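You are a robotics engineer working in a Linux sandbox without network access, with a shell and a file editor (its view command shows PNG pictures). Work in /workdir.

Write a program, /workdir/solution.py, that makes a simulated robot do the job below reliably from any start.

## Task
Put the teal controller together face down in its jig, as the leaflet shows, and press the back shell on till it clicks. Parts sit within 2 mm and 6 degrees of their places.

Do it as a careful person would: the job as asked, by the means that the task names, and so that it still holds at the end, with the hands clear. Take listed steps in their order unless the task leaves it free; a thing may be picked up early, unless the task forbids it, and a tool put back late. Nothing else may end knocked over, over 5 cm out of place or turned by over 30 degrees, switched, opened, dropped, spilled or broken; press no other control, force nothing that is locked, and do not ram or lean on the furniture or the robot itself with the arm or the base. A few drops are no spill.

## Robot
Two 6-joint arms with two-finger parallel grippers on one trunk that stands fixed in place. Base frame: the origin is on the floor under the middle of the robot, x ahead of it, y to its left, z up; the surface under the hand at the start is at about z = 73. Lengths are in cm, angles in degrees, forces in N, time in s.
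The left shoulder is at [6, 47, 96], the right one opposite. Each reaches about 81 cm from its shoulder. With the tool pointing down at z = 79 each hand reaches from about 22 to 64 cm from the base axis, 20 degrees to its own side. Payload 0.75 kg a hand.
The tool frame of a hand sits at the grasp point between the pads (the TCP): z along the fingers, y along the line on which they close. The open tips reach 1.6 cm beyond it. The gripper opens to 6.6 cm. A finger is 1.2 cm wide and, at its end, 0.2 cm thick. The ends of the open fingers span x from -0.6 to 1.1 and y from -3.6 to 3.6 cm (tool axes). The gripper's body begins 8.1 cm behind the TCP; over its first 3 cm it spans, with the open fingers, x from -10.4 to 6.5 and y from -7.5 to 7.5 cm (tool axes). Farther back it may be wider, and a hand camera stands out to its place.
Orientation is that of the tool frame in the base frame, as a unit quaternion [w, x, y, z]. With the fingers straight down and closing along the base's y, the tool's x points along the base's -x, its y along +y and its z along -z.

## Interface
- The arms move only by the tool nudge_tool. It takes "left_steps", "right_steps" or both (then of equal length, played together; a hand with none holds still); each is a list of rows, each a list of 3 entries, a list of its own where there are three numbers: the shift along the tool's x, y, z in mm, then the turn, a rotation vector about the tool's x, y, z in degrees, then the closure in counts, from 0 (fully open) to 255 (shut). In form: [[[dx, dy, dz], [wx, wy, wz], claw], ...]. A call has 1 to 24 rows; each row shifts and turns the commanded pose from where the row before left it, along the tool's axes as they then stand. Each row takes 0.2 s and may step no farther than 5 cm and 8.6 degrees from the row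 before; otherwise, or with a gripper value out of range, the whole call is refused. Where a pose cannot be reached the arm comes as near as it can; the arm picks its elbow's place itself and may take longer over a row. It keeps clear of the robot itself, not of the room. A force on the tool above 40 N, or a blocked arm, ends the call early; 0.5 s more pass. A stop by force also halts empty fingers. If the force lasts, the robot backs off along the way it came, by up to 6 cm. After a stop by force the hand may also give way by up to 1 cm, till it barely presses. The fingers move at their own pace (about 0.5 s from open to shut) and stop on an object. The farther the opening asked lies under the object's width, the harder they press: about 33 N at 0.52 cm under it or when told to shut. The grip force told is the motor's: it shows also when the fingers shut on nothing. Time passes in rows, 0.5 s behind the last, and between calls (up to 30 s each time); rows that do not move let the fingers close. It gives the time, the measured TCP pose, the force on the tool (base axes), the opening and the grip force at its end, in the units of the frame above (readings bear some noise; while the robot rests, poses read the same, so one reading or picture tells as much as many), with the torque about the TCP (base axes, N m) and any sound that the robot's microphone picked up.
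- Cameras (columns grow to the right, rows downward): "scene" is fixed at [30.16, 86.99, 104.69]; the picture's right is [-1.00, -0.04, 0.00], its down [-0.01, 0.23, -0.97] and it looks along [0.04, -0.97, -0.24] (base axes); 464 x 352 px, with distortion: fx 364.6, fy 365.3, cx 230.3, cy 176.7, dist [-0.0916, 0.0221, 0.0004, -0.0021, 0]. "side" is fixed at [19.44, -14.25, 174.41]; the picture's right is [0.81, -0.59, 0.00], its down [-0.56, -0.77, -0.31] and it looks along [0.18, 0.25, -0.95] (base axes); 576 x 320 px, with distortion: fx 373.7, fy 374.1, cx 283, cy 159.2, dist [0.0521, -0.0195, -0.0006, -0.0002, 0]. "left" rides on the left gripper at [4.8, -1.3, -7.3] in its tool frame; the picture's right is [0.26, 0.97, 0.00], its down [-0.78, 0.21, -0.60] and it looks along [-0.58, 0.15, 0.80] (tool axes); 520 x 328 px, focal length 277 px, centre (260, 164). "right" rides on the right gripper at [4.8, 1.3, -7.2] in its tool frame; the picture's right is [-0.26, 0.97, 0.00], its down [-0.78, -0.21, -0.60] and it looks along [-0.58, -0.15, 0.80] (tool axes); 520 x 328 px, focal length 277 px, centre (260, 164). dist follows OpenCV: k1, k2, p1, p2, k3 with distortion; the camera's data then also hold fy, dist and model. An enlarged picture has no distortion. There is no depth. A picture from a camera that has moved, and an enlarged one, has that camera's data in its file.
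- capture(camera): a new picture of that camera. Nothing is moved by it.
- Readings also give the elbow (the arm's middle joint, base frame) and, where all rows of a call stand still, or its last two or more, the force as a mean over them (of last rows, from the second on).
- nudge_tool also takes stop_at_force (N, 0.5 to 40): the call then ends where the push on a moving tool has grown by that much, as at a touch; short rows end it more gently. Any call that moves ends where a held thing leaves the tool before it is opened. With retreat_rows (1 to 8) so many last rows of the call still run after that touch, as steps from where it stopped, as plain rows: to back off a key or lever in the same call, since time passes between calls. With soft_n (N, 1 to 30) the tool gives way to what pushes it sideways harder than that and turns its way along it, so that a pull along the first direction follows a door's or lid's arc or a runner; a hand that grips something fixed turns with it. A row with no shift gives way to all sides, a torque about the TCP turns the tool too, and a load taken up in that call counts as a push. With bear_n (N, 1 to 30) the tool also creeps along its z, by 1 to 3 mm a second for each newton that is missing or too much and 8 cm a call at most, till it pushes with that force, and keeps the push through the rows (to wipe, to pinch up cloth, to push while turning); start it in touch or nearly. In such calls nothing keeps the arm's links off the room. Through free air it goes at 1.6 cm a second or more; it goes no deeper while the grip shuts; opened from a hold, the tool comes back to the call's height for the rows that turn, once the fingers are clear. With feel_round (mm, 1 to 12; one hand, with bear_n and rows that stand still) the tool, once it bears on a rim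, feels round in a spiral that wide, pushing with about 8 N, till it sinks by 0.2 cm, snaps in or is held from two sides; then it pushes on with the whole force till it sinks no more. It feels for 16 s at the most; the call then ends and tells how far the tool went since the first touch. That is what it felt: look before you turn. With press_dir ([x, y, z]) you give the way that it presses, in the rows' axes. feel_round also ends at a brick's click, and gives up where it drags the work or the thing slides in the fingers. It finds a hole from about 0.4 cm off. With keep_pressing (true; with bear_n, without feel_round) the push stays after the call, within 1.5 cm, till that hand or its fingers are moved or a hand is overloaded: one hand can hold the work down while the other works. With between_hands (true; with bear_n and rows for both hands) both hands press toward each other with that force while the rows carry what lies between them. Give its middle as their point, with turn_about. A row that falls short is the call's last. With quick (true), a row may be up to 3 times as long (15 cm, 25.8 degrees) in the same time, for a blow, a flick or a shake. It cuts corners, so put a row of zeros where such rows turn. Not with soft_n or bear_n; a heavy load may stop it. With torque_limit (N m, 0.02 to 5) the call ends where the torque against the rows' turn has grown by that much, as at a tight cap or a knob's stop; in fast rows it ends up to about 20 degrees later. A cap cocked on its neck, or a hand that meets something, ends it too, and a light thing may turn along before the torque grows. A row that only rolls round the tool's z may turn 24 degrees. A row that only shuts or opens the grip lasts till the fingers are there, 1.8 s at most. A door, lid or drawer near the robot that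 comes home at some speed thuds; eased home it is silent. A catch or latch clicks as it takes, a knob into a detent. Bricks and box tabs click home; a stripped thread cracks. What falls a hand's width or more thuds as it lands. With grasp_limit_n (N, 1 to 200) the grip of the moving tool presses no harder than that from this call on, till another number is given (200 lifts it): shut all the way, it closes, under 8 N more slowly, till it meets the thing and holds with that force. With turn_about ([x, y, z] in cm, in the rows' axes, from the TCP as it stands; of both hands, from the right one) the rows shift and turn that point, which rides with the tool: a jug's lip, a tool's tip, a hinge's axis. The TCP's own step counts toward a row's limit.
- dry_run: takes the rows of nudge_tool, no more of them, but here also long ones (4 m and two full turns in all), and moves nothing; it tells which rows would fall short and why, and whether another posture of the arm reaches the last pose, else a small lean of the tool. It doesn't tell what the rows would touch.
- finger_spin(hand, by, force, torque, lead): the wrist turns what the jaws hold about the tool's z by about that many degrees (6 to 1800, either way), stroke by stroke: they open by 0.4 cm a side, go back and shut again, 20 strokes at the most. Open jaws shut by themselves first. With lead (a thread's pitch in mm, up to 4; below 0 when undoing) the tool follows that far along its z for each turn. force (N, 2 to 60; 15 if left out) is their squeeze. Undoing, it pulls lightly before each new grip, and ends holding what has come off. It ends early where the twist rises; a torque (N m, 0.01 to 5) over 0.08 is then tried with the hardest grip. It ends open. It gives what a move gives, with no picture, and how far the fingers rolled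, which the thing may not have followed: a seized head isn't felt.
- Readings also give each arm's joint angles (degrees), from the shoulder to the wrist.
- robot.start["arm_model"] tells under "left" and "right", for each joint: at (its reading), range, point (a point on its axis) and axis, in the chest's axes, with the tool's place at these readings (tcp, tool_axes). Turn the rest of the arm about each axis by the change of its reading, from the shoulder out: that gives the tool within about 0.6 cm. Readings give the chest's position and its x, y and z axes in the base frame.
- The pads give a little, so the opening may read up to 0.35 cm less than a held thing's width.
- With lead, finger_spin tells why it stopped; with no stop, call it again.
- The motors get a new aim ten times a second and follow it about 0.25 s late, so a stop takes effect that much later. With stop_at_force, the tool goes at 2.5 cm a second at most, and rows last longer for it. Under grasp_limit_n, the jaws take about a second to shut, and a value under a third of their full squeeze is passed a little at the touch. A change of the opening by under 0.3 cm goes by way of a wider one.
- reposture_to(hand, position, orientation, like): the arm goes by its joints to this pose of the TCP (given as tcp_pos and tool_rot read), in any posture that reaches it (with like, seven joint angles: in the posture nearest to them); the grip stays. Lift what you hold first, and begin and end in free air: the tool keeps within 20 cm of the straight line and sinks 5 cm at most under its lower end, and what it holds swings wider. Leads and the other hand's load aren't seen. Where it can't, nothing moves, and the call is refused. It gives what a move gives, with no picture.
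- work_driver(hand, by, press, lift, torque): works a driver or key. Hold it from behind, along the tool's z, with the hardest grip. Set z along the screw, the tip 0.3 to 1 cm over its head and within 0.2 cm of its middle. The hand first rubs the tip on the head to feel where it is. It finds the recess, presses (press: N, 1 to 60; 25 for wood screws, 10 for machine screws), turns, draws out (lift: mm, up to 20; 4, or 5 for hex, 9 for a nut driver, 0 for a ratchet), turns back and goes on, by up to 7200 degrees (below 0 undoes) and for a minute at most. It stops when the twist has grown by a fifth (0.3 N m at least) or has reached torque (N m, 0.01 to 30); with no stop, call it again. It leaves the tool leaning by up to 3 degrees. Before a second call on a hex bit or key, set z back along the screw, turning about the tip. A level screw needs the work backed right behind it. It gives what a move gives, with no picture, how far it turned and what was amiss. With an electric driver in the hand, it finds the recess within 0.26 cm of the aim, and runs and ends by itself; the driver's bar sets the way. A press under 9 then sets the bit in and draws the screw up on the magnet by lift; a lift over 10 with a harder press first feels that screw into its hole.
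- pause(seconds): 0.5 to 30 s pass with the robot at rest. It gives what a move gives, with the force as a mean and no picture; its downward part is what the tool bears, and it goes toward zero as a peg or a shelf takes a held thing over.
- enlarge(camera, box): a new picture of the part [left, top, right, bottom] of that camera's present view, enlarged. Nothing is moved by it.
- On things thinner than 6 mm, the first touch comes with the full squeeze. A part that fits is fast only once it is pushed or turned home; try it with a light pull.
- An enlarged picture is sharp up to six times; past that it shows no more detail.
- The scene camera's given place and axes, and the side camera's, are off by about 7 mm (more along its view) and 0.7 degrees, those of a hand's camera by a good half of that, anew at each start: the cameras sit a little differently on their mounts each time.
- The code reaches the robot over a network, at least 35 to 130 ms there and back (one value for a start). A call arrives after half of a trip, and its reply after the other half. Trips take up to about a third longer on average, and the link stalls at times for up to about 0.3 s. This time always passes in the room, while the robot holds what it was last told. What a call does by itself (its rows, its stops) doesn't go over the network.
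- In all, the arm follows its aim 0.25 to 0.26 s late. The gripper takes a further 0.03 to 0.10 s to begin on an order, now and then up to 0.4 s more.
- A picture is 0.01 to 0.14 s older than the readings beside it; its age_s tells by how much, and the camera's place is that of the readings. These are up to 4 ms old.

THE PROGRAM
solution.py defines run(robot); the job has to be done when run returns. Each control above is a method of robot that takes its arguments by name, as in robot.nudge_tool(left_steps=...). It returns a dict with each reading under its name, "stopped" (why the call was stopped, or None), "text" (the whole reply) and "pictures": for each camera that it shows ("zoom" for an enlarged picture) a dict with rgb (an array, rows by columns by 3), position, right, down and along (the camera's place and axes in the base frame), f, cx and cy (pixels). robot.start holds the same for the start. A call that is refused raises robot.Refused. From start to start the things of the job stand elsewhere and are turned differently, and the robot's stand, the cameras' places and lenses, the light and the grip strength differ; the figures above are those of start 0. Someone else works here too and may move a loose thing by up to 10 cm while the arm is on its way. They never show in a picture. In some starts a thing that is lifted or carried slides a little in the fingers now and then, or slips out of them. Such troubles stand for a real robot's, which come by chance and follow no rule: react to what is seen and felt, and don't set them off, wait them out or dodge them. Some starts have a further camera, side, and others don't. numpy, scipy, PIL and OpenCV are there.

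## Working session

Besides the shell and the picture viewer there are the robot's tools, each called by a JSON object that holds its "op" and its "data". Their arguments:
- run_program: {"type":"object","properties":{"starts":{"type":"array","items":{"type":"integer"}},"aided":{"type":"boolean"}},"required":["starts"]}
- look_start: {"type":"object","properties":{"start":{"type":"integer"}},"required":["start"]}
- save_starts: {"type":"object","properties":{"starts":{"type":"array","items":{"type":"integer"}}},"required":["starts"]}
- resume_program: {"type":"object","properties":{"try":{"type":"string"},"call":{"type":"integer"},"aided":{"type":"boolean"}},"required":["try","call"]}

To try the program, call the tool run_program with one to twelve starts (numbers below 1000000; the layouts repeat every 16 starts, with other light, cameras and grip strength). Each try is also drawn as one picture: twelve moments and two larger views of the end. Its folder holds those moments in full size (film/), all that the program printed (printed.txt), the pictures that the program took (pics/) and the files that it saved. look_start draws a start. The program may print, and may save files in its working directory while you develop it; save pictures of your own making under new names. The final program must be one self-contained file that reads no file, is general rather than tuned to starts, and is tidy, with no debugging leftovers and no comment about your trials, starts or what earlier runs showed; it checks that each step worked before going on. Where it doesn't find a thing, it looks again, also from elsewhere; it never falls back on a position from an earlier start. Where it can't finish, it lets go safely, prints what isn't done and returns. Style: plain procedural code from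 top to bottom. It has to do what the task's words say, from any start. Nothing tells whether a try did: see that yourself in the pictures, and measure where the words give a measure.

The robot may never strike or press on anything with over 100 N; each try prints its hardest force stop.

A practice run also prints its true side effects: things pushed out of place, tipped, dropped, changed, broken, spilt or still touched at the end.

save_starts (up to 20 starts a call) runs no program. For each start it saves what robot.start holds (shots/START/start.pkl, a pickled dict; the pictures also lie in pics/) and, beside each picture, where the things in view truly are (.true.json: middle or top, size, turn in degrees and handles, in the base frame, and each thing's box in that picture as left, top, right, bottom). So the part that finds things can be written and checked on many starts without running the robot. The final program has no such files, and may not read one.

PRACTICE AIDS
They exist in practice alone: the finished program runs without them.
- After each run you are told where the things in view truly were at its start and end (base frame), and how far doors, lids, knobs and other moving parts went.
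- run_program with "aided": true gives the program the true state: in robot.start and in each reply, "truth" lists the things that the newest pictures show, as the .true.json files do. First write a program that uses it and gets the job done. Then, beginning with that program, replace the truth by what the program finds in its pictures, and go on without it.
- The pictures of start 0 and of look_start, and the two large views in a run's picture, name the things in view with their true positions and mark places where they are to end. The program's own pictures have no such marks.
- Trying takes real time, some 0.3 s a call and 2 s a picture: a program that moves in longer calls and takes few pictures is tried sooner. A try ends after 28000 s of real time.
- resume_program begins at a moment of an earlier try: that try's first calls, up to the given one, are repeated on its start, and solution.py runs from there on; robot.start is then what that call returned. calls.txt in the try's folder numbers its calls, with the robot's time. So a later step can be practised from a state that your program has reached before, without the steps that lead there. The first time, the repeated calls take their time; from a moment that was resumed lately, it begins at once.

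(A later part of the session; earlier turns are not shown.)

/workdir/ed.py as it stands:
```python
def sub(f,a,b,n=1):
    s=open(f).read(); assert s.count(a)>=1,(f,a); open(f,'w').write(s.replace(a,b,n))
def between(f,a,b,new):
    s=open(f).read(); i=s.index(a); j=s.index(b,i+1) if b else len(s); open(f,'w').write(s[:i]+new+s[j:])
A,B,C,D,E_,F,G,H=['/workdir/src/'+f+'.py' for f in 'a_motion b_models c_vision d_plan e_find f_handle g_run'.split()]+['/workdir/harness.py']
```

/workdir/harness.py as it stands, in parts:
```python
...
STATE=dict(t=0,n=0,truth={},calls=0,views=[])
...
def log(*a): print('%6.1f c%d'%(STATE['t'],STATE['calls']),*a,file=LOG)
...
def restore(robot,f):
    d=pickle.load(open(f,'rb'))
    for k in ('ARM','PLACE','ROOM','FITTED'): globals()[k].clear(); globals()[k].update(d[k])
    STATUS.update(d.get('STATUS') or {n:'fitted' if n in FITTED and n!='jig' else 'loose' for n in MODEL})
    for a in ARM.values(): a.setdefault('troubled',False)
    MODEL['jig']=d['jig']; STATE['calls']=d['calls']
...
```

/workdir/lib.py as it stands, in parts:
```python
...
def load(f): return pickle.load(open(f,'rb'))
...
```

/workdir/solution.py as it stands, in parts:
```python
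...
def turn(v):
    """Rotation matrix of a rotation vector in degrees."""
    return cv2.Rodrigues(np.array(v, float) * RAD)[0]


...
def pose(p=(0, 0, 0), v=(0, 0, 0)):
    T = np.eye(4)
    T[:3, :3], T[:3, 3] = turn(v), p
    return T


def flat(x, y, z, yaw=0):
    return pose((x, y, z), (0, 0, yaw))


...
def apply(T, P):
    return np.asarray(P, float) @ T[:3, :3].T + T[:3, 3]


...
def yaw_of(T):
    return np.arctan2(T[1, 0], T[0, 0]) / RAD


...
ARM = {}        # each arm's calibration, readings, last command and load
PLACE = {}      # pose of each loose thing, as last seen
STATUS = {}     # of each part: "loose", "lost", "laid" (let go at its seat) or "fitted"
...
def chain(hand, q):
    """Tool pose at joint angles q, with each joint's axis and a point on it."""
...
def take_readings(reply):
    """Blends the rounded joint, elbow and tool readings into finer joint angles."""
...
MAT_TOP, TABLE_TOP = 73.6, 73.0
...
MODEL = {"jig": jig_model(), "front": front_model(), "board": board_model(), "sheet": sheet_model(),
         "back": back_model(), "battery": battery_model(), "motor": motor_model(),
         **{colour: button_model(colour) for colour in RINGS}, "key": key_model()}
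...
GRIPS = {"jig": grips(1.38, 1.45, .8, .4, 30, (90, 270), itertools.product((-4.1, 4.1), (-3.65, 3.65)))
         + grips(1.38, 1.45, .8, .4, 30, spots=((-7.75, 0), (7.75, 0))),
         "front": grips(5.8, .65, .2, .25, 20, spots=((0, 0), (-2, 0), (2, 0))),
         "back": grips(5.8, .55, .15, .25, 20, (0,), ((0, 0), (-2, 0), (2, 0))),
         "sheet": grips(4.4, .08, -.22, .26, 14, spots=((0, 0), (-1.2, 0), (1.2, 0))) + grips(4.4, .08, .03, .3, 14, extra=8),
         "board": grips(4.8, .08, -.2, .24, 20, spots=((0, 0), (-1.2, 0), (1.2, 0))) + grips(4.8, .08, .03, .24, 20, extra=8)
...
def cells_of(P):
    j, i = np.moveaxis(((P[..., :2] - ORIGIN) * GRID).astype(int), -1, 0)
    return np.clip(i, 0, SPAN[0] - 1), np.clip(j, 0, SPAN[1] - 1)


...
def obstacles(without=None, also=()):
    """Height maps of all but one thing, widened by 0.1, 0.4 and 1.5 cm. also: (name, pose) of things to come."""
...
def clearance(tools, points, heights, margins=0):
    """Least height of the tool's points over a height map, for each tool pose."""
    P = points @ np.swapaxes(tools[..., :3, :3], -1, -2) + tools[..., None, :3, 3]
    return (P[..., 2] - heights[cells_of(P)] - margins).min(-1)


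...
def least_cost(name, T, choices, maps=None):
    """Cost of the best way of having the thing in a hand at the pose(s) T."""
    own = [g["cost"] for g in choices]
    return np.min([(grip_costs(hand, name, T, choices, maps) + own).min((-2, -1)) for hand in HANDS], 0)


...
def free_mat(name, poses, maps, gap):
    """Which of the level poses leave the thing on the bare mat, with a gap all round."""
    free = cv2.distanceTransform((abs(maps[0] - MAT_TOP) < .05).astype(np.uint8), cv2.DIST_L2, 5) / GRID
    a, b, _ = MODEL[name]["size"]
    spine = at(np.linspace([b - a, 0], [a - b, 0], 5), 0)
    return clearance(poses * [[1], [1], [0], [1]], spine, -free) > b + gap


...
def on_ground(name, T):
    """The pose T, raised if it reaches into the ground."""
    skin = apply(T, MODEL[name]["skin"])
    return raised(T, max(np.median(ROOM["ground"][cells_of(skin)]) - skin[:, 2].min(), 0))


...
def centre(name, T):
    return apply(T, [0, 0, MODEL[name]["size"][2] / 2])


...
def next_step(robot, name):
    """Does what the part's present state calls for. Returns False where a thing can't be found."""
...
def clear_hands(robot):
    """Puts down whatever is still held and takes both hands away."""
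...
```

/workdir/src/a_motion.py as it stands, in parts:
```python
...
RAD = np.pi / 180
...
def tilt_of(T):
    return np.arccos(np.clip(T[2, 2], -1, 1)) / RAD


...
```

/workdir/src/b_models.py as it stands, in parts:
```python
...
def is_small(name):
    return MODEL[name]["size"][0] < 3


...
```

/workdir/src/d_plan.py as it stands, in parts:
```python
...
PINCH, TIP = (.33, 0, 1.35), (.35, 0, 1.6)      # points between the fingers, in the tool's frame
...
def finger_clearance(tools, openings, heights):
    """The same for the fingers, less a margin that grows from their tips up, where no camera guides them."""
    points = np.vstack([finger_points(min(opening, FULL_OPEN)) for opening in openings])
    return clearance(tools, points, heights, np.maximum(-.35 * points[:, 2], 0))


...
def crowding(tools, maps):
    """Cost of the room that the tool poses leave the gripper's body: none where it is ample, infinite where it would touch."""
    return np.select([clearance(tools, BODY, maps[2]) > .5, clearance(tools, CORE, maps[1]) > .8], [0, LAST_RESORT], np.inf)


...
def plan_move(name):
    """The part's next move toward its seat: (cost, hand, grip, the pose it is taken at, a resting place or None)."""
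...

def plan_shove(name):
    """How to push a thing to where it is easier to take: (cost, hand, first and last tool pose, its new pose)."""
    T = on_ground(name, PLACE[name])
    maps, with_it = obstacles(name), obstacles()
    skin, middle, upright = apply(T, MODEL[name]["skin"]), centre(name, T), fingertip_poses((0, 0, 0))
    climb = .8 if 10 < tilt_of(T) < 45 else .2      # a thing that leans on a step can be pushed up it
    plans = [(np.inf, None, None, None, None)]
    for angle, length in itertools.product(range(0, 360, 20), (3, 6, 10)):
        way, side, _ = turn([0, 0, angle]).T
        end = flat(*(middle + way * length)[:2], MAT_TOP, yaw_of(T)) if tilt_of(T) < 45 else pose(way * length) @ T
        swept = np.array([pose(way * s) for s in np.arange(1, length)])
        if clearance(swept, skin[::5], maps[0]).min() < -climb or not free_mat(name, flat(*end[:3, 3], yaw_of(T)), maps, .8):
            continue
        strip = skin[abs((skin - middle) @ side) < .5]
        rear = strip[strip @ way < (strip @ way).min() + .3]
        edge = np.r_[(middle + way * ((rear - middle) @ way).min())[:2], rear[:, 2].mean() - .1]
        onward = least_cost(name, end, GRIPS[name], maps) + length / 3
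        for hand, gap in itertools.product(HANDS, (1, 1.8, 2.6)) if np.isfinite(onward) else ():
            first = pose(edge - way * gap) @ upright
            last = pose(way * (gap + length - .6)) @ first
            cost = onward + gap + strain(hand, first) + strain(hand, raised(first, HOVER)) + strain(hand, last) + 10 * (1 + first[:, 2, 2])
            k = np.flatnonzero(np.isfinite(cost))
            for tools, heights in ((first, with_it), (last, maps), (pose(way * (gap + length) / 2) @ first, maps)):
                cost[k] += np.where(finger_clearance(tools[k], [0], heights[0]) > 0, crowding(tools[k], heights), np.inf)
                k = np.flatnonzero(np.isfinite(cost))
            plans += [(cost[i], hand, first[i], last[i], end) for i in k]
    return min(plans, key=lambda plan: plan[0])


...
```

```bash
cd /workdir && cat > t57.py <<'E'
from t56 import *
name='sheet'; PLACE[name]=load('sheet199.pkl'); STATUS[name]='loose'
T = on_ground(name, PLACE[name]); print(T[:3,3],MODEL[name]['size'],MODEL['jig']['size'],MODEL['front']['size'],MODEL['board']['size'])
maps, with_it = obstacles(name), obstacles()
skin, middle = apply(T, MODEL[name]["skin"]), centre(name, T)
print(skin.min(0),skin.max(0), 'now',clearance(np.eye(4)[None],skin[::5],maps[0]))
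for angle in range(90,271,10):
    row=[]
    for length in (3,6,10,14):
        way, side, _ = turn([0, 0, angle]).T
        end = flat(*(middle + way * length)[:2], MAT_TOP, yaw_of(T))
        swept = np.array([pose(way * s) for s in np.arange(1, length)])
        row.append('%5.2f %d %5.1f'%(clearance(swept, skin[::5], maps[0]).min(), free_mat(name, flat(*end[:3, 3], yaw_of(T)), maps, .8), least_cost(name, end, GRIPS[name], maps)))
    print(angle,' | '.join(row))
H=with_it[0]; im=np.clip((H-73)*60,0,255).astype('u1'); i0,j0=cells_of(np.array([25,-35.]));i1,j1=cells_of(np.array([62,15.]))
cv2.imwrite('m2.png',cv2.resize(im[i0:i1,j0:j1][::-1],None,fx=1.5,fy=1.5))
E
python3 t57.py; sed -n '/^def jig_model/,/^def /p' solution.py; sed -n 1095,1114p solution.py
```

```text
[42.37 -8.75 75.02] [6.   2.2  0.39] [8.8  4.6  2.87] [6.99 2.9  1.8 ] [6.3  2.4  0.55]
[ 40.58 -14.73  73.69] [44.11 -2.81 76.5 ] now [-0.08]
90 -0.07 0   inf | -0.07 0   inf | -0.07 0   8.0 | -0.07 1   8.0
100  0.07 0   inf |  0.07 0   inf |  0.07 0   8.0 |  0.07 1   8.0
110  0.09 0   inf |  0.09 0   inf |  0.09 0   8.0 |  0.09 1   8.0
120  0.09 0   inf |  0.09 0  11.8 | -0.77 0   8.0 | -0.77 0   8.0
130  0.09 0   inf |  0.09 0   inf | -0.78 0   8.0 | -0.78 0   8.0
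140  0.09 0   inf | -0.67 0   inf | -0.79 0   8.0 | -0.79 0   8.0
150  0.09 0   inf | -0.80 0   inf | -0.80 0   inf | -0.80 1   8.0
160  0.09 0   inf | -0.81 0   inf | -0.81 0   inf | -0.81 0   8.0
170  0.09 0   inf | -0.81 0   inf | -0.81 0   inf | -0.81 0   8.0
180  0.09 0   inf | -0.81 0   inf | -0.81 0   inf | -0.81 0   8.0
190  0.09 0   inf | -0.81 0   inf | -0.81 0   inf | -0.81 0   8.0
200  0.09 0   inf | -0.81 0   inf | -0.81 0   inf | -0.81 0   8.0
210  0.09 0   inf | -0.81 0   inf | -0.81 0   inf | -0.81 1   8.0
220  0.09 0   inf |  0.09 0   inf | -0.81 0   8.0 | -0.81 0   8.0
230  0.09 0   inf |  0.09 0   inf | -0.81 0   8.0 | -0.81 0   8.0
240  0.09 0   inf |  0.09 0   inf | -0.81 0   8.0 | -0.81 0   8.0
250  0.09 0   inf |  0.09 0   inf | -0.52 0   8.0 | -0.52 0   inf
260  0.06 0   inf |  0.06 0   inf | -1.30 0   inf | -1.42 0   inf
270 -0.09 0   inf | -0.11 0   inf | -1.35 0   inf | -1.43 0   inf
def jig_model():
    plate, pads = outline(8.8, 4.6, .64), [box(0, 0, 1.2, 2.4), box(6.46, 0, .35, .8), box(-6.46, 0, .35, .8)]
    solids = [(plate, 0, .5)] + [(pad, 0, 1.0) for pad in pads]
    edges = [rim(plate, .5)] + [rim(pad, 1.0) for pad in pads]
    stands = [flat(s * 7.065, 0, 0, 90 - 90 * s) for s in (1, -1)]
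    stands += [flat(x, s * 2.965, 0, 90 * s) for s in (1, -1) for x in (4.1, -4.1)]
    side = np.array([[0, .5], [0, 1.5], [.25, 1.85], [.81, 1.85], [.81, .5]])
    for T in stands:
        solids += [(apply(T, at(box(.4, 0, .4, .69), 0))[:, :2], 0, 1.5), (apply(T, at(box(.53, 0, .28, .69), 0))[:, :2], 0, 1.85)]
        a, b = (apply(T, np.insert(side, 1, y, 1)) for y in (.69, -.69))
        edges += [np.stack([a[:-1], a[1:]], 1), np.stack([b[:-1], b[1:]], 1), np.stack([a[1:4], b[1:4]], 1)]
    paints = [("white", np.array([apply(T, [.45, 0, 1.7]) for T in stands]),
               np.array([apply(T, [.45, y, .5]) for T in stands for y in (1.8, -1.8)])),
              ("dark", at(box(0, 0, .6, 1.5), 1), at(box(0, 0, 2.2, 1.5), .5))]
    return model(solids, edges, paints, .8, 180)


def front_model():
def hemmed_in(name):
    """Whether the loose part will be much harder to take once the jig is full."""
    now, later = (least_cost(name, on_ground(name, PLACE[name]), GRIPS[name], obstacles(name, also))
                  for also in ((), [("back", goal_of("back"))]))
    return later > now + 3


def handier_place():
    """A pose near the one that the jig was found in from which its seats are much easier to reach, or None."""
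    now, home = (flat(*T[:2, 3], MAT_TOP, yaw_of(T)) for T in (PLACE["jig"], ROOM["home"]))
    poses = np.array([now] + [pose((x, y, 0)) @ home @ flat(0, 0, 0, yaw) for x in range(-3, 4) for y in range(-3, 4)
                              for yaw in range(-18, 19, 6) if np.hypot(x, y) < 3.7])
    cost, maps = np.array([norm(twist(inv(now) @ T) * [1, 1, 0, 0, 0, .2]) / 2 for T in poses]), obstacles()
    for name in SEAT:
        if name not in FITTED:
            choices, seat = fitting(name), raised(seat_in_jig(name), SEAT[name][4])
            own = np.array([g["cost"] + cramp(twins(name, PLACE["jig"] @ seat) @ g["pose"], g["width"], maps) for g in choices]).T
            cost += np.minimum(np.min([(grip_costs(hand, name, poses @ seat, choices) + own).min((1, 2)) for hand in HANDS], 0), 25)
    gain = (cost[0] - cost) * (clearance(poses, MODEL["jig"]["skin"][::7] * [1, 1, 0], obstacles("jig")[1]) > -.1)
    return poses[gain.argmax()] if gain.max() > 12 else None
```

View /workdir/runs/055_start203/film.png

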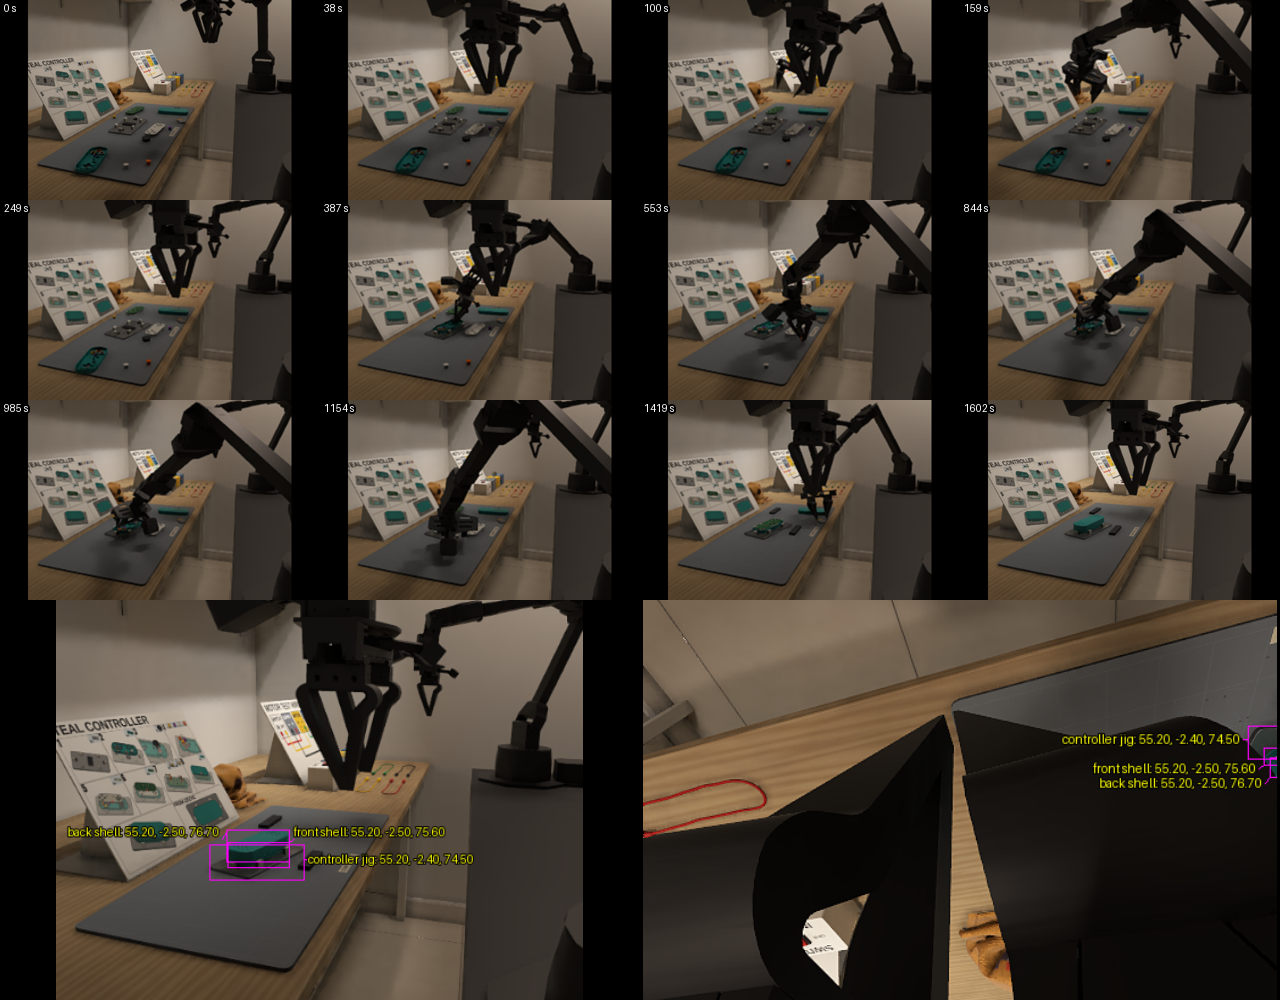

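```bash
cd /workdir && cp -r src src_bak9 && python3 - <<'E'
from ed import *
sub(D,'''    climb = .8 if 10 < tilt_of(T) < 45 else .2      # a thing that leans on a step can be pushed up it
    plans = [(np.inf, None, None, None, None)]
    for angle, length in itertools.product(range(0, 360, 20), (3, 6, 10)):
        way, side, _ = turn([0, 0, angle]).T
        end = flat(*(middle + way * length)[:2], MAT_TOP, yaw_of(T)) if tilt_of(T) < 45 else pose(way * length) @ T
''','''    ends_level = tilt_of(T) < (45 if is_small(name) else 75)
    leans = ends_level and tilt_of(T) > 10
    climb = .8 if leans else .2      # a thing that leans on a step can be pushed up it
    pushes = list(itertools.product(range(0, 360, 20), (3, 6, 10)))
    if leans and not is_small(name):        # a long thing can be pushed endways till it is off what it leans on
        pushes += itertools.product(yaw_of(T) + np.array([-10, 0, 10, 170, 180, 190]), (10, 12, 14, 16, 18))
    plans = [(np.inf, None, None, None, None)]
    for angle, length in pushes:
        way, side, _ = turn([0, 0, angle]).T
        end = flat(*(middle + way * length)[:2], MAT_TOP, yaw_of(T)) if ends_level else pose(way * length) @ T
''')
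sub(D,'''            for tools, heights in ((first, with_it), (last, maps), (pose(way * (gap + length) / 2) @ first, maps)):
                cost[k] += np.where(finger_clearance(tools[k], [0], heights[0]) > 0, crowding(tools[k], heights), np.inf)
                k = np.flatnonzero(np.isfinite(cost))
''','''            for tools, heights in ((first, with_it), (last, maps), (pose(way * (gap + length) / 2) @ first, maps)):
                cost[k] += np.where(finger_clearance(tools[k], [0], heights[0]) > 0, crowding(tools[k], heights), np.inf)
                k = np.flatnonzero(np.isfinite(cost))
            for s in range(1, length) if leans else ():
                k = k[finger_clearance(pose(way * s) @ first[k], [0], maps[0]) > 0]
''')
E
cat > t58.py <<'E'
from t56 import *
def show(tag,name):
    t=time.time(); m=plan_move(name)[0]; c,h,f,l,e=plan_shove(name)
    print(tag,'move %.1f shove %.1f'%(m,c),h, '' if h is None else (apply(f,TIP),apply(l,TIP),f[:3,2],f[:3,1]),'%.1fs'%(time.time()-t))
T0=load('sheet199.pkl'); PLACE['sheet']=T0; STATUS['sheet']='loose'; show('real','sheet')
J=PLACE['jig']
def leaning(name,x,tilt,side,yaw=0):
    b=MODEL[name]['size'][1]; H=obstacles(name)[0]
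    for d in np.arange(8,0,-.05):
        T=J@flat(x,side*d,b*np.sin(tilt*RAD)+.03,yaw)@pose(v=(-side*tilt,0,0))
        P=apply(T,MODEL[name]['skin'])
        if (P[:,2]-H[cells_of(P)])[P[:,2]>MAT_TOP+1].min()<-.1: return T
    return T
for name in ('sheet','board'):
    keep=PLACE[name]
    for x,tilt,side in [(0,37,-1),(3,37,-1),(-5,25,-1),(0,50,-1),(-2,62,-1),(0,37,1)]:
        PLACE[name]=leaning(name,x,tilt,side); show((name,x,tilt,side,PLACE[name][:3,3]),name)
    PLACE[name]=flat(30,20,MAT_TOP)
E
python3 t58.py
```

```text
real move inf shove 13.8 right (array([ 43.46, -15.59,  75.6 ]), array([40.97, -1.4 , 75.6 ]), array([ 0.  ,  0.09, -1.  ]), array([ 1., -0.,  0.])) 1.6s
('sheet', 0, 37, -1, array([ 42.32, -11.08,  74.95])) move inf shove 14.4 right (array([ 43.38, -17.92,  75.49]), array([40.6 , -1.76, 75.49]), array([ 0.08,  0.02, -1.  ]), array([ 0.26, -0.97,  0.  ])) 1.7s
('sheet', 3, 37, -1, array([ 42.36, -14.08,  74.95])) move inf shove 15.0 right (array([ 43.42, -20.92,  75.49]), array([40.3 , -2.79, 75.49]), array([ 0.08,  0.02, -1.  ]), array([ 0.26, -0.97,  0.  ])) 1.6s
('sheet', -5, 25, -1, array([41.15, -6.07, 74.56])) move inf shove 12.4 right (array([ 42.27, -12.92,  74.93]), array([40.46, -2.68, 74.93]), array([ 0.08,  0.02, -1.  ]), array([ 0.26, -0.97,  0.  ])) 2.0s
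('sheet', 0, 50, -1, array([ 42.77, -11.08,  75.31])) move inf shove 14.4 right (array([ 43.8 , -17.9 ,  76.03]), array([41.02, -1.74, 76.03]), array([ 0.08,  0.02, -1.  ]), array([ 0.26, -0.97,  0.  ])) 1.3s
('sheet', -2, 62, -1, array([42.98, -9.08, 75.57])) move inf shove 13.8 right (array([ 43.98, -15.89,  76.48]), array([41.54, -1.69, 76.48]), array([ 0.08,  0.02, -1.  ]), array([ 0.26, -0.97,  0.  ])) 1.5s
('sheet', 0, 37, 1, array([ 51.07, -11.11,  74.96])) move inf shove 18.0 right (array([ 51.16, -18.09,  74.88]), array([51.23, -1.69, 74.88]), array([ 0.  ,  0.5 , -0.87]), array([-1.,  0.,  0.])) 1.4s
('board', 0, 37, -1, array([ 42.52, -11.08,  75.07])) move 3.3 shove 9.7 right (array([ 43.59, -18.25,  75.67]), array([40.81, -2.09, 75.67]), array([ 0.  ,  0.09, -1.  ]), array([ 1., -0.,  0.])) 0.7s
('board', 3, 37, -1, array([ 42.51, -14.08,  75.07])) move 3.3 shove 10.3 right (array([ 43.58, -21.25,  75.67]), array([40.46, -3.12, 75.67]), array([ 0.08,  0.04, -1.  ]), array([-0.5 ,  0.87,  0.  ])) 0.5s
('board', -5, 25, -1, array([41.35, -6.07, 74.64])) move 3.3 shove 7.7 right (array([ 42.49, -13.25,  75.06]), array([40.69, -3.01, 75.06]), array([ 0.08,  0.02, -1.  ]), array([ 0.26, -0.97,  0.  ])) 1.7s
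('board', 0, 50, -1, array([ 42.92, -11.08,  75.47])) move 3.4 shove 9.7 right (array([ 43.95, -18.24,  76.23]), array([41.17, -2.08, 76.23]), array([ 0.08,  0.02, -1.  ]), array([ 0.26, -0.97,  0.  ])) 1.0s
('board', -2, 62, -1, array([43.03, -9.08, 75.75])) move 3.4 shove 9.0 right (array([ 44.02, -16.22,  76.71]), array([41.58, -2.03, 76.71]), array([ 0.08,  0.02, -1.  ]), array([ 0.26, -0.97,  0.  ])) 1.0s
('board', 0, 37, 1, array([ 50.92, -11.11,  75.08])) move 4.3 shove 6.4 right (array([47.99, -8.51, 76.4 ]), array([ 52.89, -12.62,  76.4 ]), array([ 0.08,  0.02, -1.  ]), array([ 0.26, -0.97,  0.  ])) 1.1s
```

```bash
cd /workdir && cp src_bak9/d_plan.py src/d_plan.py && grep -n "^LAST_RESORT" src/*.py && python3 - <<'E'
from ed import *
sub(D,'''def plan_shove(name):
''','''def pushes(name, T):
    """Ways to push the thing: (direction, length, a point on the line of the push, the fingertips' height or None, cost)."""
    found = [(angle, length, centre(name, T), None, 0) for angle in range(0, 360, 20) for length in (3, 6, 10)]
    if not is_small(name):      # a long thing that leans on the jig can be pushed endways, near its lower edge, till it is past
        lower = -np.sign(T[2, 1]) * MODEL[name]["size"][1]
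        found += [(yaw_of(T) + angle, length, apply(T, [0, share * lower, 0]), MAT_TOP + .15, 15 + 10 * share)
                  for angle in (-6, 0, 6, 174, 180, 186) for length in range(10, 21, 2) for share in (.4, .6)]
    return found


def plan_shove(name):
''')
sub(D,'''    climb = .8 if 10 < tilt_of(T) < 45 else .2      # a thing that leans on a step can be pushed up it
    plans = [(np.inf, None, None, None, None)]
    for angle, length in itertools.product(range(0, 360, 20), (3, 6, 10)):
        way, side, _ = turn([0, 0, angle]).T
        end = flat(*(middle + way * length)[:2], MAT_TOP, yaw_of(T)) if tilt_of(T) < 45 else pose(way * length) @ T
''','''    ends_level = tilt_of(T) < (45 if is_small(name) else 75)
    climb = .8 if ends_level and tilt_of(T) > 10 else .2      # a thing that leans on a step can be pushed up it
    plans = [(np.inf, None, None, None, None)]
    for angle, length, point, height, extra in pushes(name, T):
        way, side, _ = turn([0, 0, angle]).T
        end = flat(*(middle + way * length)[:2], MAT_TOP, yaw_of(T)) if ends_level else pose(way * length) @ T
''')
sub(D,'''        strip = skin[abs((skin - middle) @ side) < .5]
        rear = strip[strip @ way < (strip @ way).min() + .3]
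        edge = np.r_[(middle + way * ((rear - middle) @ way).min())[:2], rear[:, 2].mean() - .1]
        onward = least_cost(name, end, GRIPS[name], maps) + length / 3
''','''        strip = skin[abs((skin - point) @ side) < .5]
        rear = strip[strip @ way < (strip @ way).min() + .3]
        edge = np.r_[(point + way * ((rear - point) @ way).min())[:2], height or rear[:, 2].mean() - .1]
        onward = least_cost(name, end, GRIPS[name], maps) + length / 3 + extra
''')
E
cat >> t58.py <<'E'
PLACE['board']=flat(52,-30,74.5,-97)
for d,tilt in ((6.0,7),(6.3,7),(6.9,0)):
    PLACE['sheet']=J@flat(0,-d,2.2*np.sin(tilt*RAD),0)@pose(v=(tilt,0,0)); show(('low',d,tilt,PLACE['sheet'][:3,3]),'sheet')
E
python3 t58.py; sed -n 1,60p harness.py
```

```text
src/d_plan.py:9:LAST_RESORT = 100       # cost of a pose that leaves the joints or the gripper's body no room to spare
real move inf shove 32.9 right (array([ 41.67, -15.73,  73.75]), array([41.68, -1.33, 73.75]), array([ 0.04,  0.17, -0.98]), array([ 0.97, -0.26,  0.  ])) 2.3s
('sheet', 0, 37, -1, array([ 42.32, -11.08,  74.95])) move inf shove 33.5 right (array([ 41.59, -18.05,  73.75]), array([41.66, -1.65, 73.75]), array([ 0.04,  0.17, -0.98]), array([ 0.97, -0.26,  0.  ])) 1.8s
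('sheet', 3, 37, -1, array([ 42.36, -14.08,  74.95])) move inf shove 34.9 right (array([ 42.37, -21.1 ,  73.75]), array([40.32, -0.8 , 73.75]), array([ 0.04,  0.17, -0.98]), array([-0.97,  0.26,  0.  ])) 1.9s
('sheet', -5, 25, -1, array([41.15, -6.07, 74.56])) move inf shove 12.4 right (array([ 42.27, -12.92,  74.93]), array([40.46, -2.68, 74.93]), array([ 0.08,  0.02, -1.  ]), array([ 0.26, -0.97,  0.  ])) 2.6s
('sheet', 0, 50, -1, array([ 42.77, -11.08,  75.31])) move inf shove inf None  2.0s
('sheet', -2, 62, -1, array([42.98, -9.08, 75.57])) move inf shove inf None  1.9s
('sheet', 0, 37, 1, array([ 51.07, -11.11,  74.96])) move inf shove 111.6 right (array([48.32, -8.7 , 76.15]), array([ 53.22, -12.82,  76.15]), array([ 0.15,  0.09, -0.98]), array([-0.5 ,  0.87,  0.  ])) 2.0s
('board', 0, 37, -1, array([ 42.52, -11.08,  75.07])) move 3.3 shove 30.8 right (array([ 41.34, -18.31,  73.75]), array([41.41, -1.91, 73.75]), array([ 0.04,  0.17, -0.98]), array([ 0.97, -0.26,  0.  ])) 0.8s
('board', 3, 37, -1, array([ 42.51, -14.08,  75.07])) move 3.3 shove 30.5 right (array([ 42.48, -21.36,  73.75]), array([40.43, -1.07, 73.75]), array([ 0.17, -0.04, -0.98]), array([0.26, 0.97, 0.  ])) 0.7s
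('board', -5, 25, -1, array([41.35, -6.07, 74.64])) move 3.3 shove 7.7 right (array([ 42.49, -13.25,  75.06]), array([40.69, -3.01, 75.06]), array([ 0.08,  0.02, -1.  ]), array([ 0.26, -0.97,  0.  ])) 2.5s
('board', 0, 50, -1, array([ 42.92, -11.08,  75.47])) move 3.4 shove inf None  0.8s
('board', -2, 62, -1, array([43.03, -9.08, 75.75])) move 3.4 shove inf None  1.5s
('board', 0, 37, 1, array([ 50.92, -11.11,  75.08])) move 4.3 shove 6.4 right (array([47.99, -8.51, 76.4 ]), array([ 52.89, -12.62,  76.4 ]), array([ 0.08,  0.02, -1.  ]), array([ 0.26, -0.97,  0.  ])) 1.7s
('low', 6.0, 7, array([ 40.72, -11.07,  73.86])) move inf shove inf None  1.0s
('low', 6.3, 7, array([ 40.42, -11.07,  73.86])) move inf shove 32.7 right (array([ 40.26, -18.09,  73.75]), array([38.82, -3.77, 73.75]), array([-0., -0., -1.]), array([ 1., -0.,  0.])) 2.2s
('low', 6.9, 0, array([ 39.83, -11.07,  73.6 ])) move inf shove inf None  1.0s
# development harness: exec'd after the sources, logs to files
import pickle,time,traceback,os
LOG=open('log.txt','w',buffering=1)
STATE=dict(t=0,n=0,truth={},calls=0,views=[])
TRUE={'controller jig':'jig','front shell':'front','main board':'board','rubber key sheet':'sheet','back shell':'back','pouch battery':'battery','vibration motor':'motor','direction key':'key',
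 **{c+' pad button':c for c in RINGS}}
np.set_printoptions(precision=2,suppress=True,linewidth=200)
def log(*a): print('%6.1f c%d'%(STATE['t'],STATE['calls']),*a,file=LOG)
class Spy:
    def __init__(s,r): s.r=r; s.start=r.start; s.Refused=r.Refused; s.see(r.start)
    def see(s,d):
        STATE['t']=d.get('time_s',STATE['t'])
        for t in d.get('truth') or []: STATE['truth'][TRUE.get(t['name'],t['name'])]=t
    def __getattr__(s,k):
        f=getattr(s.r,k)
        def g(**kw):
            d=f(**kw); s.see(d); STATE['calls']+=1
            if STATE['calls']==1050: raise RuntimeError('dev cap')
            if d.get('stopped'): log('STOPPED',d['stopped'])
            for l in d.get('text','').split('\n'):
                if 'sound' in l.lower() or 'heard' in l or 'click' in l or 'thud' in l: log('SOUND',l)
            STATE['last']=d
            return d
        return g
def draw(view,items):
    im=(255*(np.clip(view['image'],0,255)/255)**.7).astype('u1')[...,::-1].copy()
    for m,T,col in items:
        m=MODEL[m] if isinstance(m,str) else m
        P,_=edge_points(m,inv(T)[:3,3],max(4*norm(T[:3,3])/view['f'],.02))
        for u in pixels(view,apply(T,P)):
            if 0<=u[0]<im.shape[1] and 0<=u[1]<im.shape[0]: im[int(u[1]),int(u[0])]=col
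    return im
def slim(v): return {**{k:x for k,x in v.items() if k not in('colours','image','free')},'image':v['image'].astype('u1')}
def true_err(name,T):
    t=STATE['truth'].get(name)
    if not t: return ''
    return 'err %s yaw %.1f tilt(true) %s'%(centre(name,T)[:2]-t['centre'][:2],wrap(yaw_of(T)-t['yaw'],MODEL[name]['period'] or 1e-9),t['tilt'])+' z %.2f'%(T[2,3]-t['foot_top_z'][0])
os.makedirs('o',exist_ok=True)
_recognise=recognise
def recognise(view,name,hypotheses,reach,covers=(),**kw):
    t=time.time(); f=_recognise(view,name,hypotheses,reach,covers,**kw); n=STATE['n']=STATE['n']+1
    im=draw(view,[(name,inv(camera(view))@x['pose'],(0,255,255)) for x in f[:1]])
    cv2.putText(im,'%d %s %.2f'%(n,name,f[0]['quality'] if f else 0),(3,322),0,.5,(0,255,0),1); cv2.imwrite('o/%03d.jpg'%n,im)
    pickle.dump(dict(view=slim(view),name=name,hyp=hypotheses,reach=reach,covers=covers,kw=kw,cal={h:ARM[h]['cal'] for h in HANDS},bal={h:ARM[h]['balance'] for h in HANDS},fitted=dict(FITTED),held={h:(ARM[h]['load'],ARM[h].get('held')) for h in HANDS},found=f,truth=STATE['truth'].get(name)),open('o/%03d.pkl'%n,'wb'))
    if f: x=f[0]; log('see#%d'%n,name,view['hand'][0],'r%.1f q %.2f seen %.2f paint %.2f share %.2f next %.2f'%(reach,x['quality'],x['seen'],x['paint'],x['share'],f[1]['quality'] if len(f)>1 else 0),x['pose'][:3,3],'yaw %.1f tilt %.1f'%(yaw_of(x['pose']),tilt_of(x['pose'])),'' if ARM[view['hand']]['load'] else true_err(name,x['pose']),'%.1fs'%(time.time()-t))
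    else: log('see#%d'%n,name,'nothing')
    return f
_find_mat=find_mat
def find_mat(views):
    t=time.time(); _find_mat(views)
    pickle.dump(dict(views=[slim(v) for v in views],cal={h:ARM[h]['cal'] for h in HANDS},sightings=SIGHTINGS,spots=SPOTS,truth=STATE['truth']),open('survey.pkl','wb'))
    log('mat',ROOM['mat'][:2,3],yaw_of(ROOM['mat']),STATE['truth'].get('project mat',{}).get('centre'),[ARM[h]['balance'] for h in HANDS],'%.1fs'%(time.time()-t))
_survey=survey
def survey(robot):
    r=_survey(robot)
    for h in HANDS: log('cal',h,ARM[h]['cal'])
    for n,T in PLACE.items(): log('found',n,T[:3,3],'%.0f'%yaw_of(T),true_err(n,T))
    return r
_take=take_readings
def take_readings(reply):
```

```bash
cd /workdir && python3 - <<'E'
from ed import *
sub(D,'''        lower = -np.sign(T[2, 1]) * MODEL[name]["size"][1]
        found += [(yaw_of(T) + angle, length, apply(T, [0, share * lower, 0]), MAT_TOP + .15, 15 + 10 * share)
                  for angle in (-6, 0, 6, 174, 180, 186) for length in range(10, 21, 2) for share in (.4, .6)]
''','''        lower = -np.sign(T[2, 1]) * MODEL[name]["size"][1]
        spots = [(.4, .1), (.6, .1), (.4, .7)] if tilt_of(T) > 20 else [(.2, .08)]
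        found += [(yaw_of(T) + angle, length, apply(T, [0, share * lower, 0]), MAT_TOP + height, 15 + 10 * (share + height))
                  for angle in (-6, 0, 6, 174, 180, 186) for length in range(10, 21, 2) for share, height in spots]
''')
sub(D,'''    climb = .8 if ends_level and tilt_of(T) > 10 else .2      # a thing that leans on a step can be pushed up it
''','')
sub(D,'''        swept = np.array([pose(way * s) for s in np.arange(1, length)])
''','''        swept = np.array([pose(way * s) for s in np.arange(1, length)])
        climb = .8 if height or ends_level and tilt_of(T) > 10 else .2      # a thing that leans on a step can be pushed up it
''')
sub(D,'''                k = np.flatnonzero(np.isfinite(cost))
            plans += [(cost[i], hand, first[i], last[i], end) for i in k]
''','''                k = np.flatnonzero(np.isfinite(cost))
            for step in swept if height else ():
                k = k[finger_clearance(step @ first[k], [0], maps[0]) > 0]
            plans += [(cost[i], hand, first[i], last[i], end) for i in k]
''')
E
python3 t58.py | cut -c1-170; sed -n '/^def run/,$p' harness.py; grep -n "checkpoint" -A8 harness.py | head -30; cat res.sh
```

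```text
real move inf shove 33.9 right (array([ 41.67, -15.73,  73.7 ]), array([41.68, -1.33, 73.7 ]), array([ 0.  ,  0.17, -0.98]), array([ 1., -0.,  0.])) 3.8s
('sheet', 0, 37, -1, array([ 42.32, -11.08,  74.95])) move inf shove 34.6 right (array([ 41.59, -18.05,  73.7 ]), array([41.66, -1.65, 73.7 ]), array([ 0.  ,  0.17, -0.98
('sheet', 3, 37, -1, array([ 42.36, -14.08,  74.95])) move inf shove 36.3 right (array([ 41.63, -21.05,  73.7 ]), array([41.72, -0.65, 73.7 ]), array([ 0.  ,  0.09, -1.  
('sheet', -5, 25, -1, array([41.15, -6.07, 74.56])) move inf shove 12.4 right (array([ 42.27, -12.92,  74.93]), array([40.46, -2.68, 74.93]), array([ 0.08,  0.02, -1.  ])
('sheet', 0, 50, -1, array([ 42.77, -11.08,  75.31])) move inf shove 40.7 right (array([ 42.18, -18.06,  74.3 ]), array([42.25, -1.66, 74.3 ]), array([ 0.17, -0.  , -0.98
('sheet', -2, 62, -1, array([42.98, -9.08, 75.57])) move inf shove inf None  2.5s
('sheet', 0, 37, 1, array([ 51.07, -11.11,  74.96])) move inf shove 44.2 right (array([ 51.75, -18.1 ,  74.3 ]), array([51.82, -1.7 , 74.3 ]), array([ 0.17,  0.3 , -0.94]
('board', 0, 37, -1, array([ 42.52, -11.08,  75.07])) move 3.3 shove 31.8 right (array([ 41.34, -18.31,  73.7 ]), array([41.41, -1.91, 73.7 ]), array([ 0.04,  0.17, -0.98
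('board', 3, 37, -1, array([ 42.51, -14.08,  75.07])) move 3.3 shove 33.6 right (array([ 41.33, -21.31,  73.7 ]), array([41.42, -0.91, 73.7 ]), array([ 0.09, -0.  , -1.  
('board', -5, 25, -1, array([41.35, -6.07, 74.64])) move 3.3 shove 7.7 right (array([ 42.49, -13.25,  75.06]), array([40.69, -3.01, 75.06]), array([ 0.08,  0.02, -1.  ]),
('board', 0, 50, -1, array([ 42.92, -11.08,  75.47])) move 3.4 shove 36.0 right (array([ 42.28, -18.32,  74.3 ]), array([42.35, -1.92, 74.3 ]), array([ 0.26, -0.  , -0.97
('board', -2, 62, -1, array([43.03, -9.08, 75.75])) move 3.4 shove inf None  2.6s
('board', 0, 37, 1, array([ 50.92, -11.11,  75.08])) move 4.3 shove 6.4 right (array([47.99, -8.51, 76.4 ]), array([ 52.89, -12.62,  76.4 ]), array([ 0.08,  0.02, -1.  ])
('low', 6.0, 7, array([ 40.72, -11.07,  73.86])) move inf shove inf None  1.4s
('low', 6.3, 7, array([ 40.42, -11.07,  73.86])) move inf shove 31.5 right (array([ 40.7 , -18.08,  73.68]), array([39.25, -3.75, 73.68]), array([-0., -0., -1.]), array([
('low', 6.9, 0, array([ 39.83, -11.07,  73.6 ])) move inf shove 32.2 right (array([ 39.36, -18.04,  73.68]), array([39.42, -1.64, 73.68]), array([ 0.  ,  0.09, -1.  ]), a
def run(robot):
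    robot=Spy(robot)
    try: (experiment if 'experiment' in globals() else _run)(robot)
    except Exception: log('CRASH',traceback.format_exc()); print('CRASH')
    log('END')

TRACE=[]
def trace(show,*a):
    if show is None: TRACE.append(a); return
    if show:
        for a in TRACE: print('   #',*a,file=LOG)
    TRACE.clear()
def shown(view,m,T,text):
    n=STATE['n']=STATE['n']+1; im=draw(view,[(m,T,(0,255,255))]); cv2.putText(im,'%d seat'%n,(3,322),0,.5,(0,255,0),1); cv2.imwrite('o/%03d.jpg'%n,im)
    pickle.dump(dict(view=slim(view),T=T,fitted=dict(FITTED),cal={h:ARM[h]['cal'] for h in HANDS},held={h:(ARM[h]['load'],ARM[h].get('held')) for h in HANDS}),open('o/%03d.pkl'%n,'wb'))
    log('see#%d'%n,text)

def carry_on(robot):
    globals()['survey']=lambda robot: True
    if len(FITTED)>1: globals()['bring_out']=lambda *a: None
    _run_rest(robot)
def _run_rest(robot):
    undone=assemble(robot); clear_hands(robot); log('RESULT',undone)
71:def checkpoint(label):
72-    log('CHECKPOINT',label)
73-    pickle.dump(dict(ARM=ARM,STATUS=STATUS,PLACE=PLACE,ROOM=ROOM,FITTED=FITTED,jig=MODEL['jig'],calls=STATE['calls'],label=label),open('cp%d.pkl'%STATE['calls'],'wb'))
74-def restore(robot,f):
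75-    d=pickle.load(open(f,'rb'))
76-    for k in ('ARM','PLACE','ROOM','FITTED'): globals()[k].clear(); globals()[k].update(d[k])
77-    STATUS.update(d.get('STATUS') or {n:'fitted' if n in FITTED and n!='jig' else 'loose' for n in MODEL})
78-    for a in ARM.values(): a.setdefault('troubled',False)
79-    MODEL['jig']=d['jig']; STATE['calls']=d['calls']
#!/bin/bash
# res.sh rundir call : exp.py that resumes there
cat > /workdir/exp.py <<X
def experiment(robot):
    restore(robot,'/workdir/runs/$1/cp$2.pkl')
    carry_on(robot)
X
```

```bash
cd /workdir && sed -n 79,86p harness.py; sed -n '/^def set_up_arms/,/^def /p' solution.py; ls runs/053_*; cat runs/053_*/solution.py | head -20
```

```text
    MODEL['jig']=d['jig']; STATE['calls']=d['calls']
_run=run
def run(robot):
    robot=Spy(robot)
    try: (experiment if 'experiment' in globals() else _run)(robot)
    except Exception: log('CRASH',traceback.format_exc()); print('CRASH')
    log('END')

def set_up_arms(robot):
    for hand in HANDS:
        ARM[hand] = dict(cal=np.zeros(18), claw=0, sent=read_pose(robot.start, hand), sag=SAG, shifts=[],
                         focal=robot.start["pictures"][hand]["f"], balance=np.ones(3, np.float32), load=None, troubled=False)
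    take_readings(robot.start)
    for arm in ARM.values():
        arm["aim"] = arm["q"].copy()


def claw_for(opening):
calls.txt
film
film.png
log.txt
o
pics
printed.txt
solution.py
import glob
for _f in sorted(glob.glob('/workdir/src/[a-y]_*.py'))+['/workdir/harness.py']+glob.glob('/workdir/exp.py'): exec(compile(open(_f).read(),_f,'exec'))
```

```bash
cd /workdir && grep -n '"sent"\|"fresh"\|"sag"' solution.py; sed -n '/^def send/,/^def /p;/^def ease/,/^def /p' solution.py; head -12 runs/053_*/log.txt
```

```text
197:            step = twist(inv(arm["sent"]) @ T)
199:            arm["sent"], arm["aim"] = T, aim
204:        astray = "out of reach" in reply["text"] or abs(arm["aim"] - arm["q"] - arm["sag"]).max() > give
206:            arm["aim"] = arm["q"] + arm["sag"] * (not reply["stopped"])
207:            arm["sent"] = chain(hand, arm["aim"])[0]
238:    lag = arm["aim"] - arm["q"] - arm["sag"]
239:    arm["sag"] = arm["sag"] + gain * np.clip(lag - np.where(way, way * DRAG, np.clip(lag, -DRAG, DRAG)), -.8, .8)
246:    arm.update(aim=aim, sent=chain(hand, aim)[0], sag=np.clip(arm["sag"], SAG - 1, SAG + 1))
256:    taut = before + arm["sag"] + np.sign(change) * DRAG
264:    send(robot, hand, [ARM[hand]["q"] + ARM[hand]["sag"]])
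291:    creeping, sag = along is None, ARM[hand]["sag"]
305:        if abs(ARM[hand]["sag"] - sag).max() > 1.5:     # no joint sags that much more: the hand has met something
595:    if arm["fresh"]:
598:    arm["q"], arm["fresh"] = joints_for(hand, base_error(hand, arm["cal"]) @ T) + arm["cal"][:6], False
1160:    aims = np.array([arm["q"], *path]) + arm["sag"] + np.r_[way[:1], way] * DRAG
1802:    aims = arm["q"] + arm["sag"] + path + np.sign(np.diff(path, axis=0, prepend=0).round(3)) * DRAG
1858:            lead = arm["sag"] + bearing(hand, point, goal[:3, :3] @ [-far[0] * along, -far[1] * across, -down])
1981:        send(robot, hand, [arm["q"] + arm["sag"] + bearing(hand, TIP, [0, 0, -force * share])], .5, give=9)
def send(robot, hand, aims, pace=3.0, claw=None, give=4, **options):
    """Commands a path of joint aims at pace (cm a row); the joints may miss them by give (degrees)."""
    arm = ARM[hand]
    if np.isnan(aims).any():
        raise Mishap
    arm["claw"] = arm["claw"] if claw is None else claw
    aims = spaced(hand, np.clip(aims, LOW - 4, HIGH + 4), pace)
    for first in range(0, len(aims), 24):
        rows = []
        for aim in aims[first:first + 24]:
            T = chain(hand, aim)[0]
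            step = twist(inv(arm["sent"]) @ T)
            rows.append([(step[:3] * 10).tolist(), step[3:].tolist(), int(arm["claw"])])
            arm["sent"], arm["aim"] = T, aim
        reply = robot.nudge_tool(**{hand + "_steps": rows}, **options)
        take_readings(reply)
        for sound in re.findall("snap|click|pop", reply["text"].partition("heard:")[2]):
            CLICKS[:] = [] if sound == "pop" else CLICKS + [reply["time_s"]]
        astray = "out of reach" in reply["text"] or abs(arm["aim"] - arm["q"] - arm["sag"]).max() > give
        if reply["stopped"] or astray:
            arm["aim"] = arm["q"] + arm["sag"] * (not reply["stopped"])
            arm["sent"] = chain(hand, arm["aim"])[0]
        slipped = arm["load"] and (arm["opening"] < arm["width"] - .7 or "left the tool" in reply["text"])
        if slipped:
            note_release(hand, "lost")
            arm["claw"] = claw_for(arm["opening"] + 1.2)      # it may still hang between the fingers
        if reply["stopped"] or astray or slipped:
            arm["troubled"] = True
            raise Mishap


def note_release(hand, status):
def ease(robot, hand):
    """Stops pushing, without moving."""
    send(robot, hand, [ARM[hand]["q"] + ARM[hand]["sag"]])


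def hand_jacobian(hand, point):
 870.6 c565 DEVIATE left aim [42.7  15.59 81.81 -0.01 83.48 42.43] q [ 16.16 -24.36 125.28   2.59  78.63  21.44] []
 870.6 c565 DEVIATE right aim [52.08 16.68 72.06 -0.06 92.07 51.82] q [ 24.02  47.65  65.25  40.99  51.49 146.74] []
 874.8 c569 see#1 under [-0.01 -0.09 -0.15  0.51  0.06 -0.08] seen 0.74 share 0.94
 874.8 c570 see#2 sheet r r0.4 q 0.93 seen 0.84 paint 1.00 share 0.98 next 0.93 [54.08 -8.03 75.66] yaw -94.3 tilt 4.8 err [-0.44 -0.33] yaw -1.3 tilt(true) 7 z 0.26 0.3s
 874.8 c570 SEATED sheet [-0.16 -0.01  0.    4.5  -0.66  1.55] 0.21 [75.4, 76.8] 7
 879.6 c572 see#3 under [ 0.07  0.17  0.11  1.3  -0.47  0.66] seen 0.73 share 0.88
 879.6 c573 see#4 sheet r r0.4 q 0.95 seen 0.86 paint 1.00 share 0.98 next 0.95 [54.19 -8.15 75.97] yaw -93.3 tilt 7.0 err [-0.33 -0.44] yaw -0.3 tilt(true) 7 z 0.57 0.3s
 879.6 c573 SEATED sheet [ 0.16  0.36 -0.01  5.13 -1.53  1.98] 0.41 [75.4, 76.8] 7
 879.6 c573 TRUTH {'jig': ([54.3, -7.7, 74.5], -95.0, 0), 'front': ([54.5, -7.7, 76.0], -92.0, 7), 'sheet': ([54.5, -7.7, 76.1], -93.0, 7)}
 885.7 c576 settled 2 [-0.16 -0.17  0.19  0.07 -0.01  0.05]
 887.3 c577 TOUCHED [ 0.15 -0.48  0.68] [-9.8 -8.3 11.1]
 890.5 c578 RUBBED [ 0.09 -0.51  0.42] [ 2.8  0.2 11.3]
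```

```bash
cd /workdir && cp stub.py solution.py && cat > exp.py <<'E'
def experiment(robot):
    restore(robot,'/workdir/runs/055_start199/cp333.pkl')
    take_readings(robot.start)
    for h,a in ARM.items(): a['aim']=a['q']+a['sag']; a['sent']=chain(h,a['aim'])[0]; a['claw']=0
    PLACE['sheet']=flat(41,-9,74.5,-90); STATUS['sheet']='lost'
    n0=STATE['calls']
    for _ in range(14):
        if STATUS['sheet']=='fitted' or STATE['calls']>n0+190: break
        with suppress(Mishap): log('STEP',STATUS['sheet'],next_step(robot,'sheet'),STATUS['sheet'],PLACE['sheet'][:3,3],tilt_of(PLACE['sheet']))
    clear_hands(robot)
E
```

```text
(no output)
```

{"op": "resume_program", "data": {"try": "runs/055_start199", "call": 326, "aided": true}}

```text
start 199: the program ran to its end; ended at 772 s after 175 calls; force stops 13, the hardest at 45 N; side effects: none; picture: runs/057_start199/film.png
truly, at the start (base frame, cm): controller jig middle [47.0, -11.0, 74.5], turned -90.0 degrees; front shell middle [34.2, 23.2, 74.5], turned -49.0 degrees; orange pad button middle [44.0, 12.5, 74.2], turned 53.0 degrees; white pad button middle [29.5, -12.8, 74.2], turned -178.0 degrees; purple pad button middle [39.2, -17.5, 74.2], turned 168.0 degrees; yellow pad button middle [40.6, 1.4, 74.2], turned 24.0 degrees; direction key middle [32.4, 8.9, 74.2], turned 47.0 degrees; rubber key sheet middle [35.5, -9.0, 74.7], turned -94.0 degrees; main board middle [52.5, -30.5, 74.8], turned -97.0 degrees; pouch battery middle [42.9, -40.6, 74.0], turned -34.0 degrees; vibration motor middle [28.6, -31.6, 74.1], turned -152.0 degrees; back shell middle [41.3, -29.1, 74.5], turned -95.0 degrees; project mat middle [43.0, -11.0, 73.7], turned -90.0 degrees
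truly, at the end (base frame, cm): controller jig middle [47.3, -10.6, 74.5], turned -90.0 degrees; front shell middle [47.3, -10.7, 75.6], turned -89.0 degrees; orange pad button middle [47.2, -5.5, 74.9], turned 105.0 degrees; purple pad button middle [47.3, -8.0, 74.9], turned -176.0 degrees; yellow pad button middle [46.0, -6.7, 74.9], turned -14.0 degrees; direction key middle [47.4, -14.7, 74.9], turned 90.0 degrees; rubber key sheet middle [42.4, -8.3, 75.0], turned -89.0 degrees; main board middle [52.5, -30.5, 74.8], turned -97.0 degrees; pouch battery middle [42.9, -40.6, 74.0], turned -34.0 degrees; vibration motor middle [28.6, -31.6, 74.1], turned -151.0 degrees; back shell middle [41.3, -29.1, 74.5], turned -95.0 degrees; project mat middle [43.1, -10.9, 73.7], turned -90.0 degrees
```

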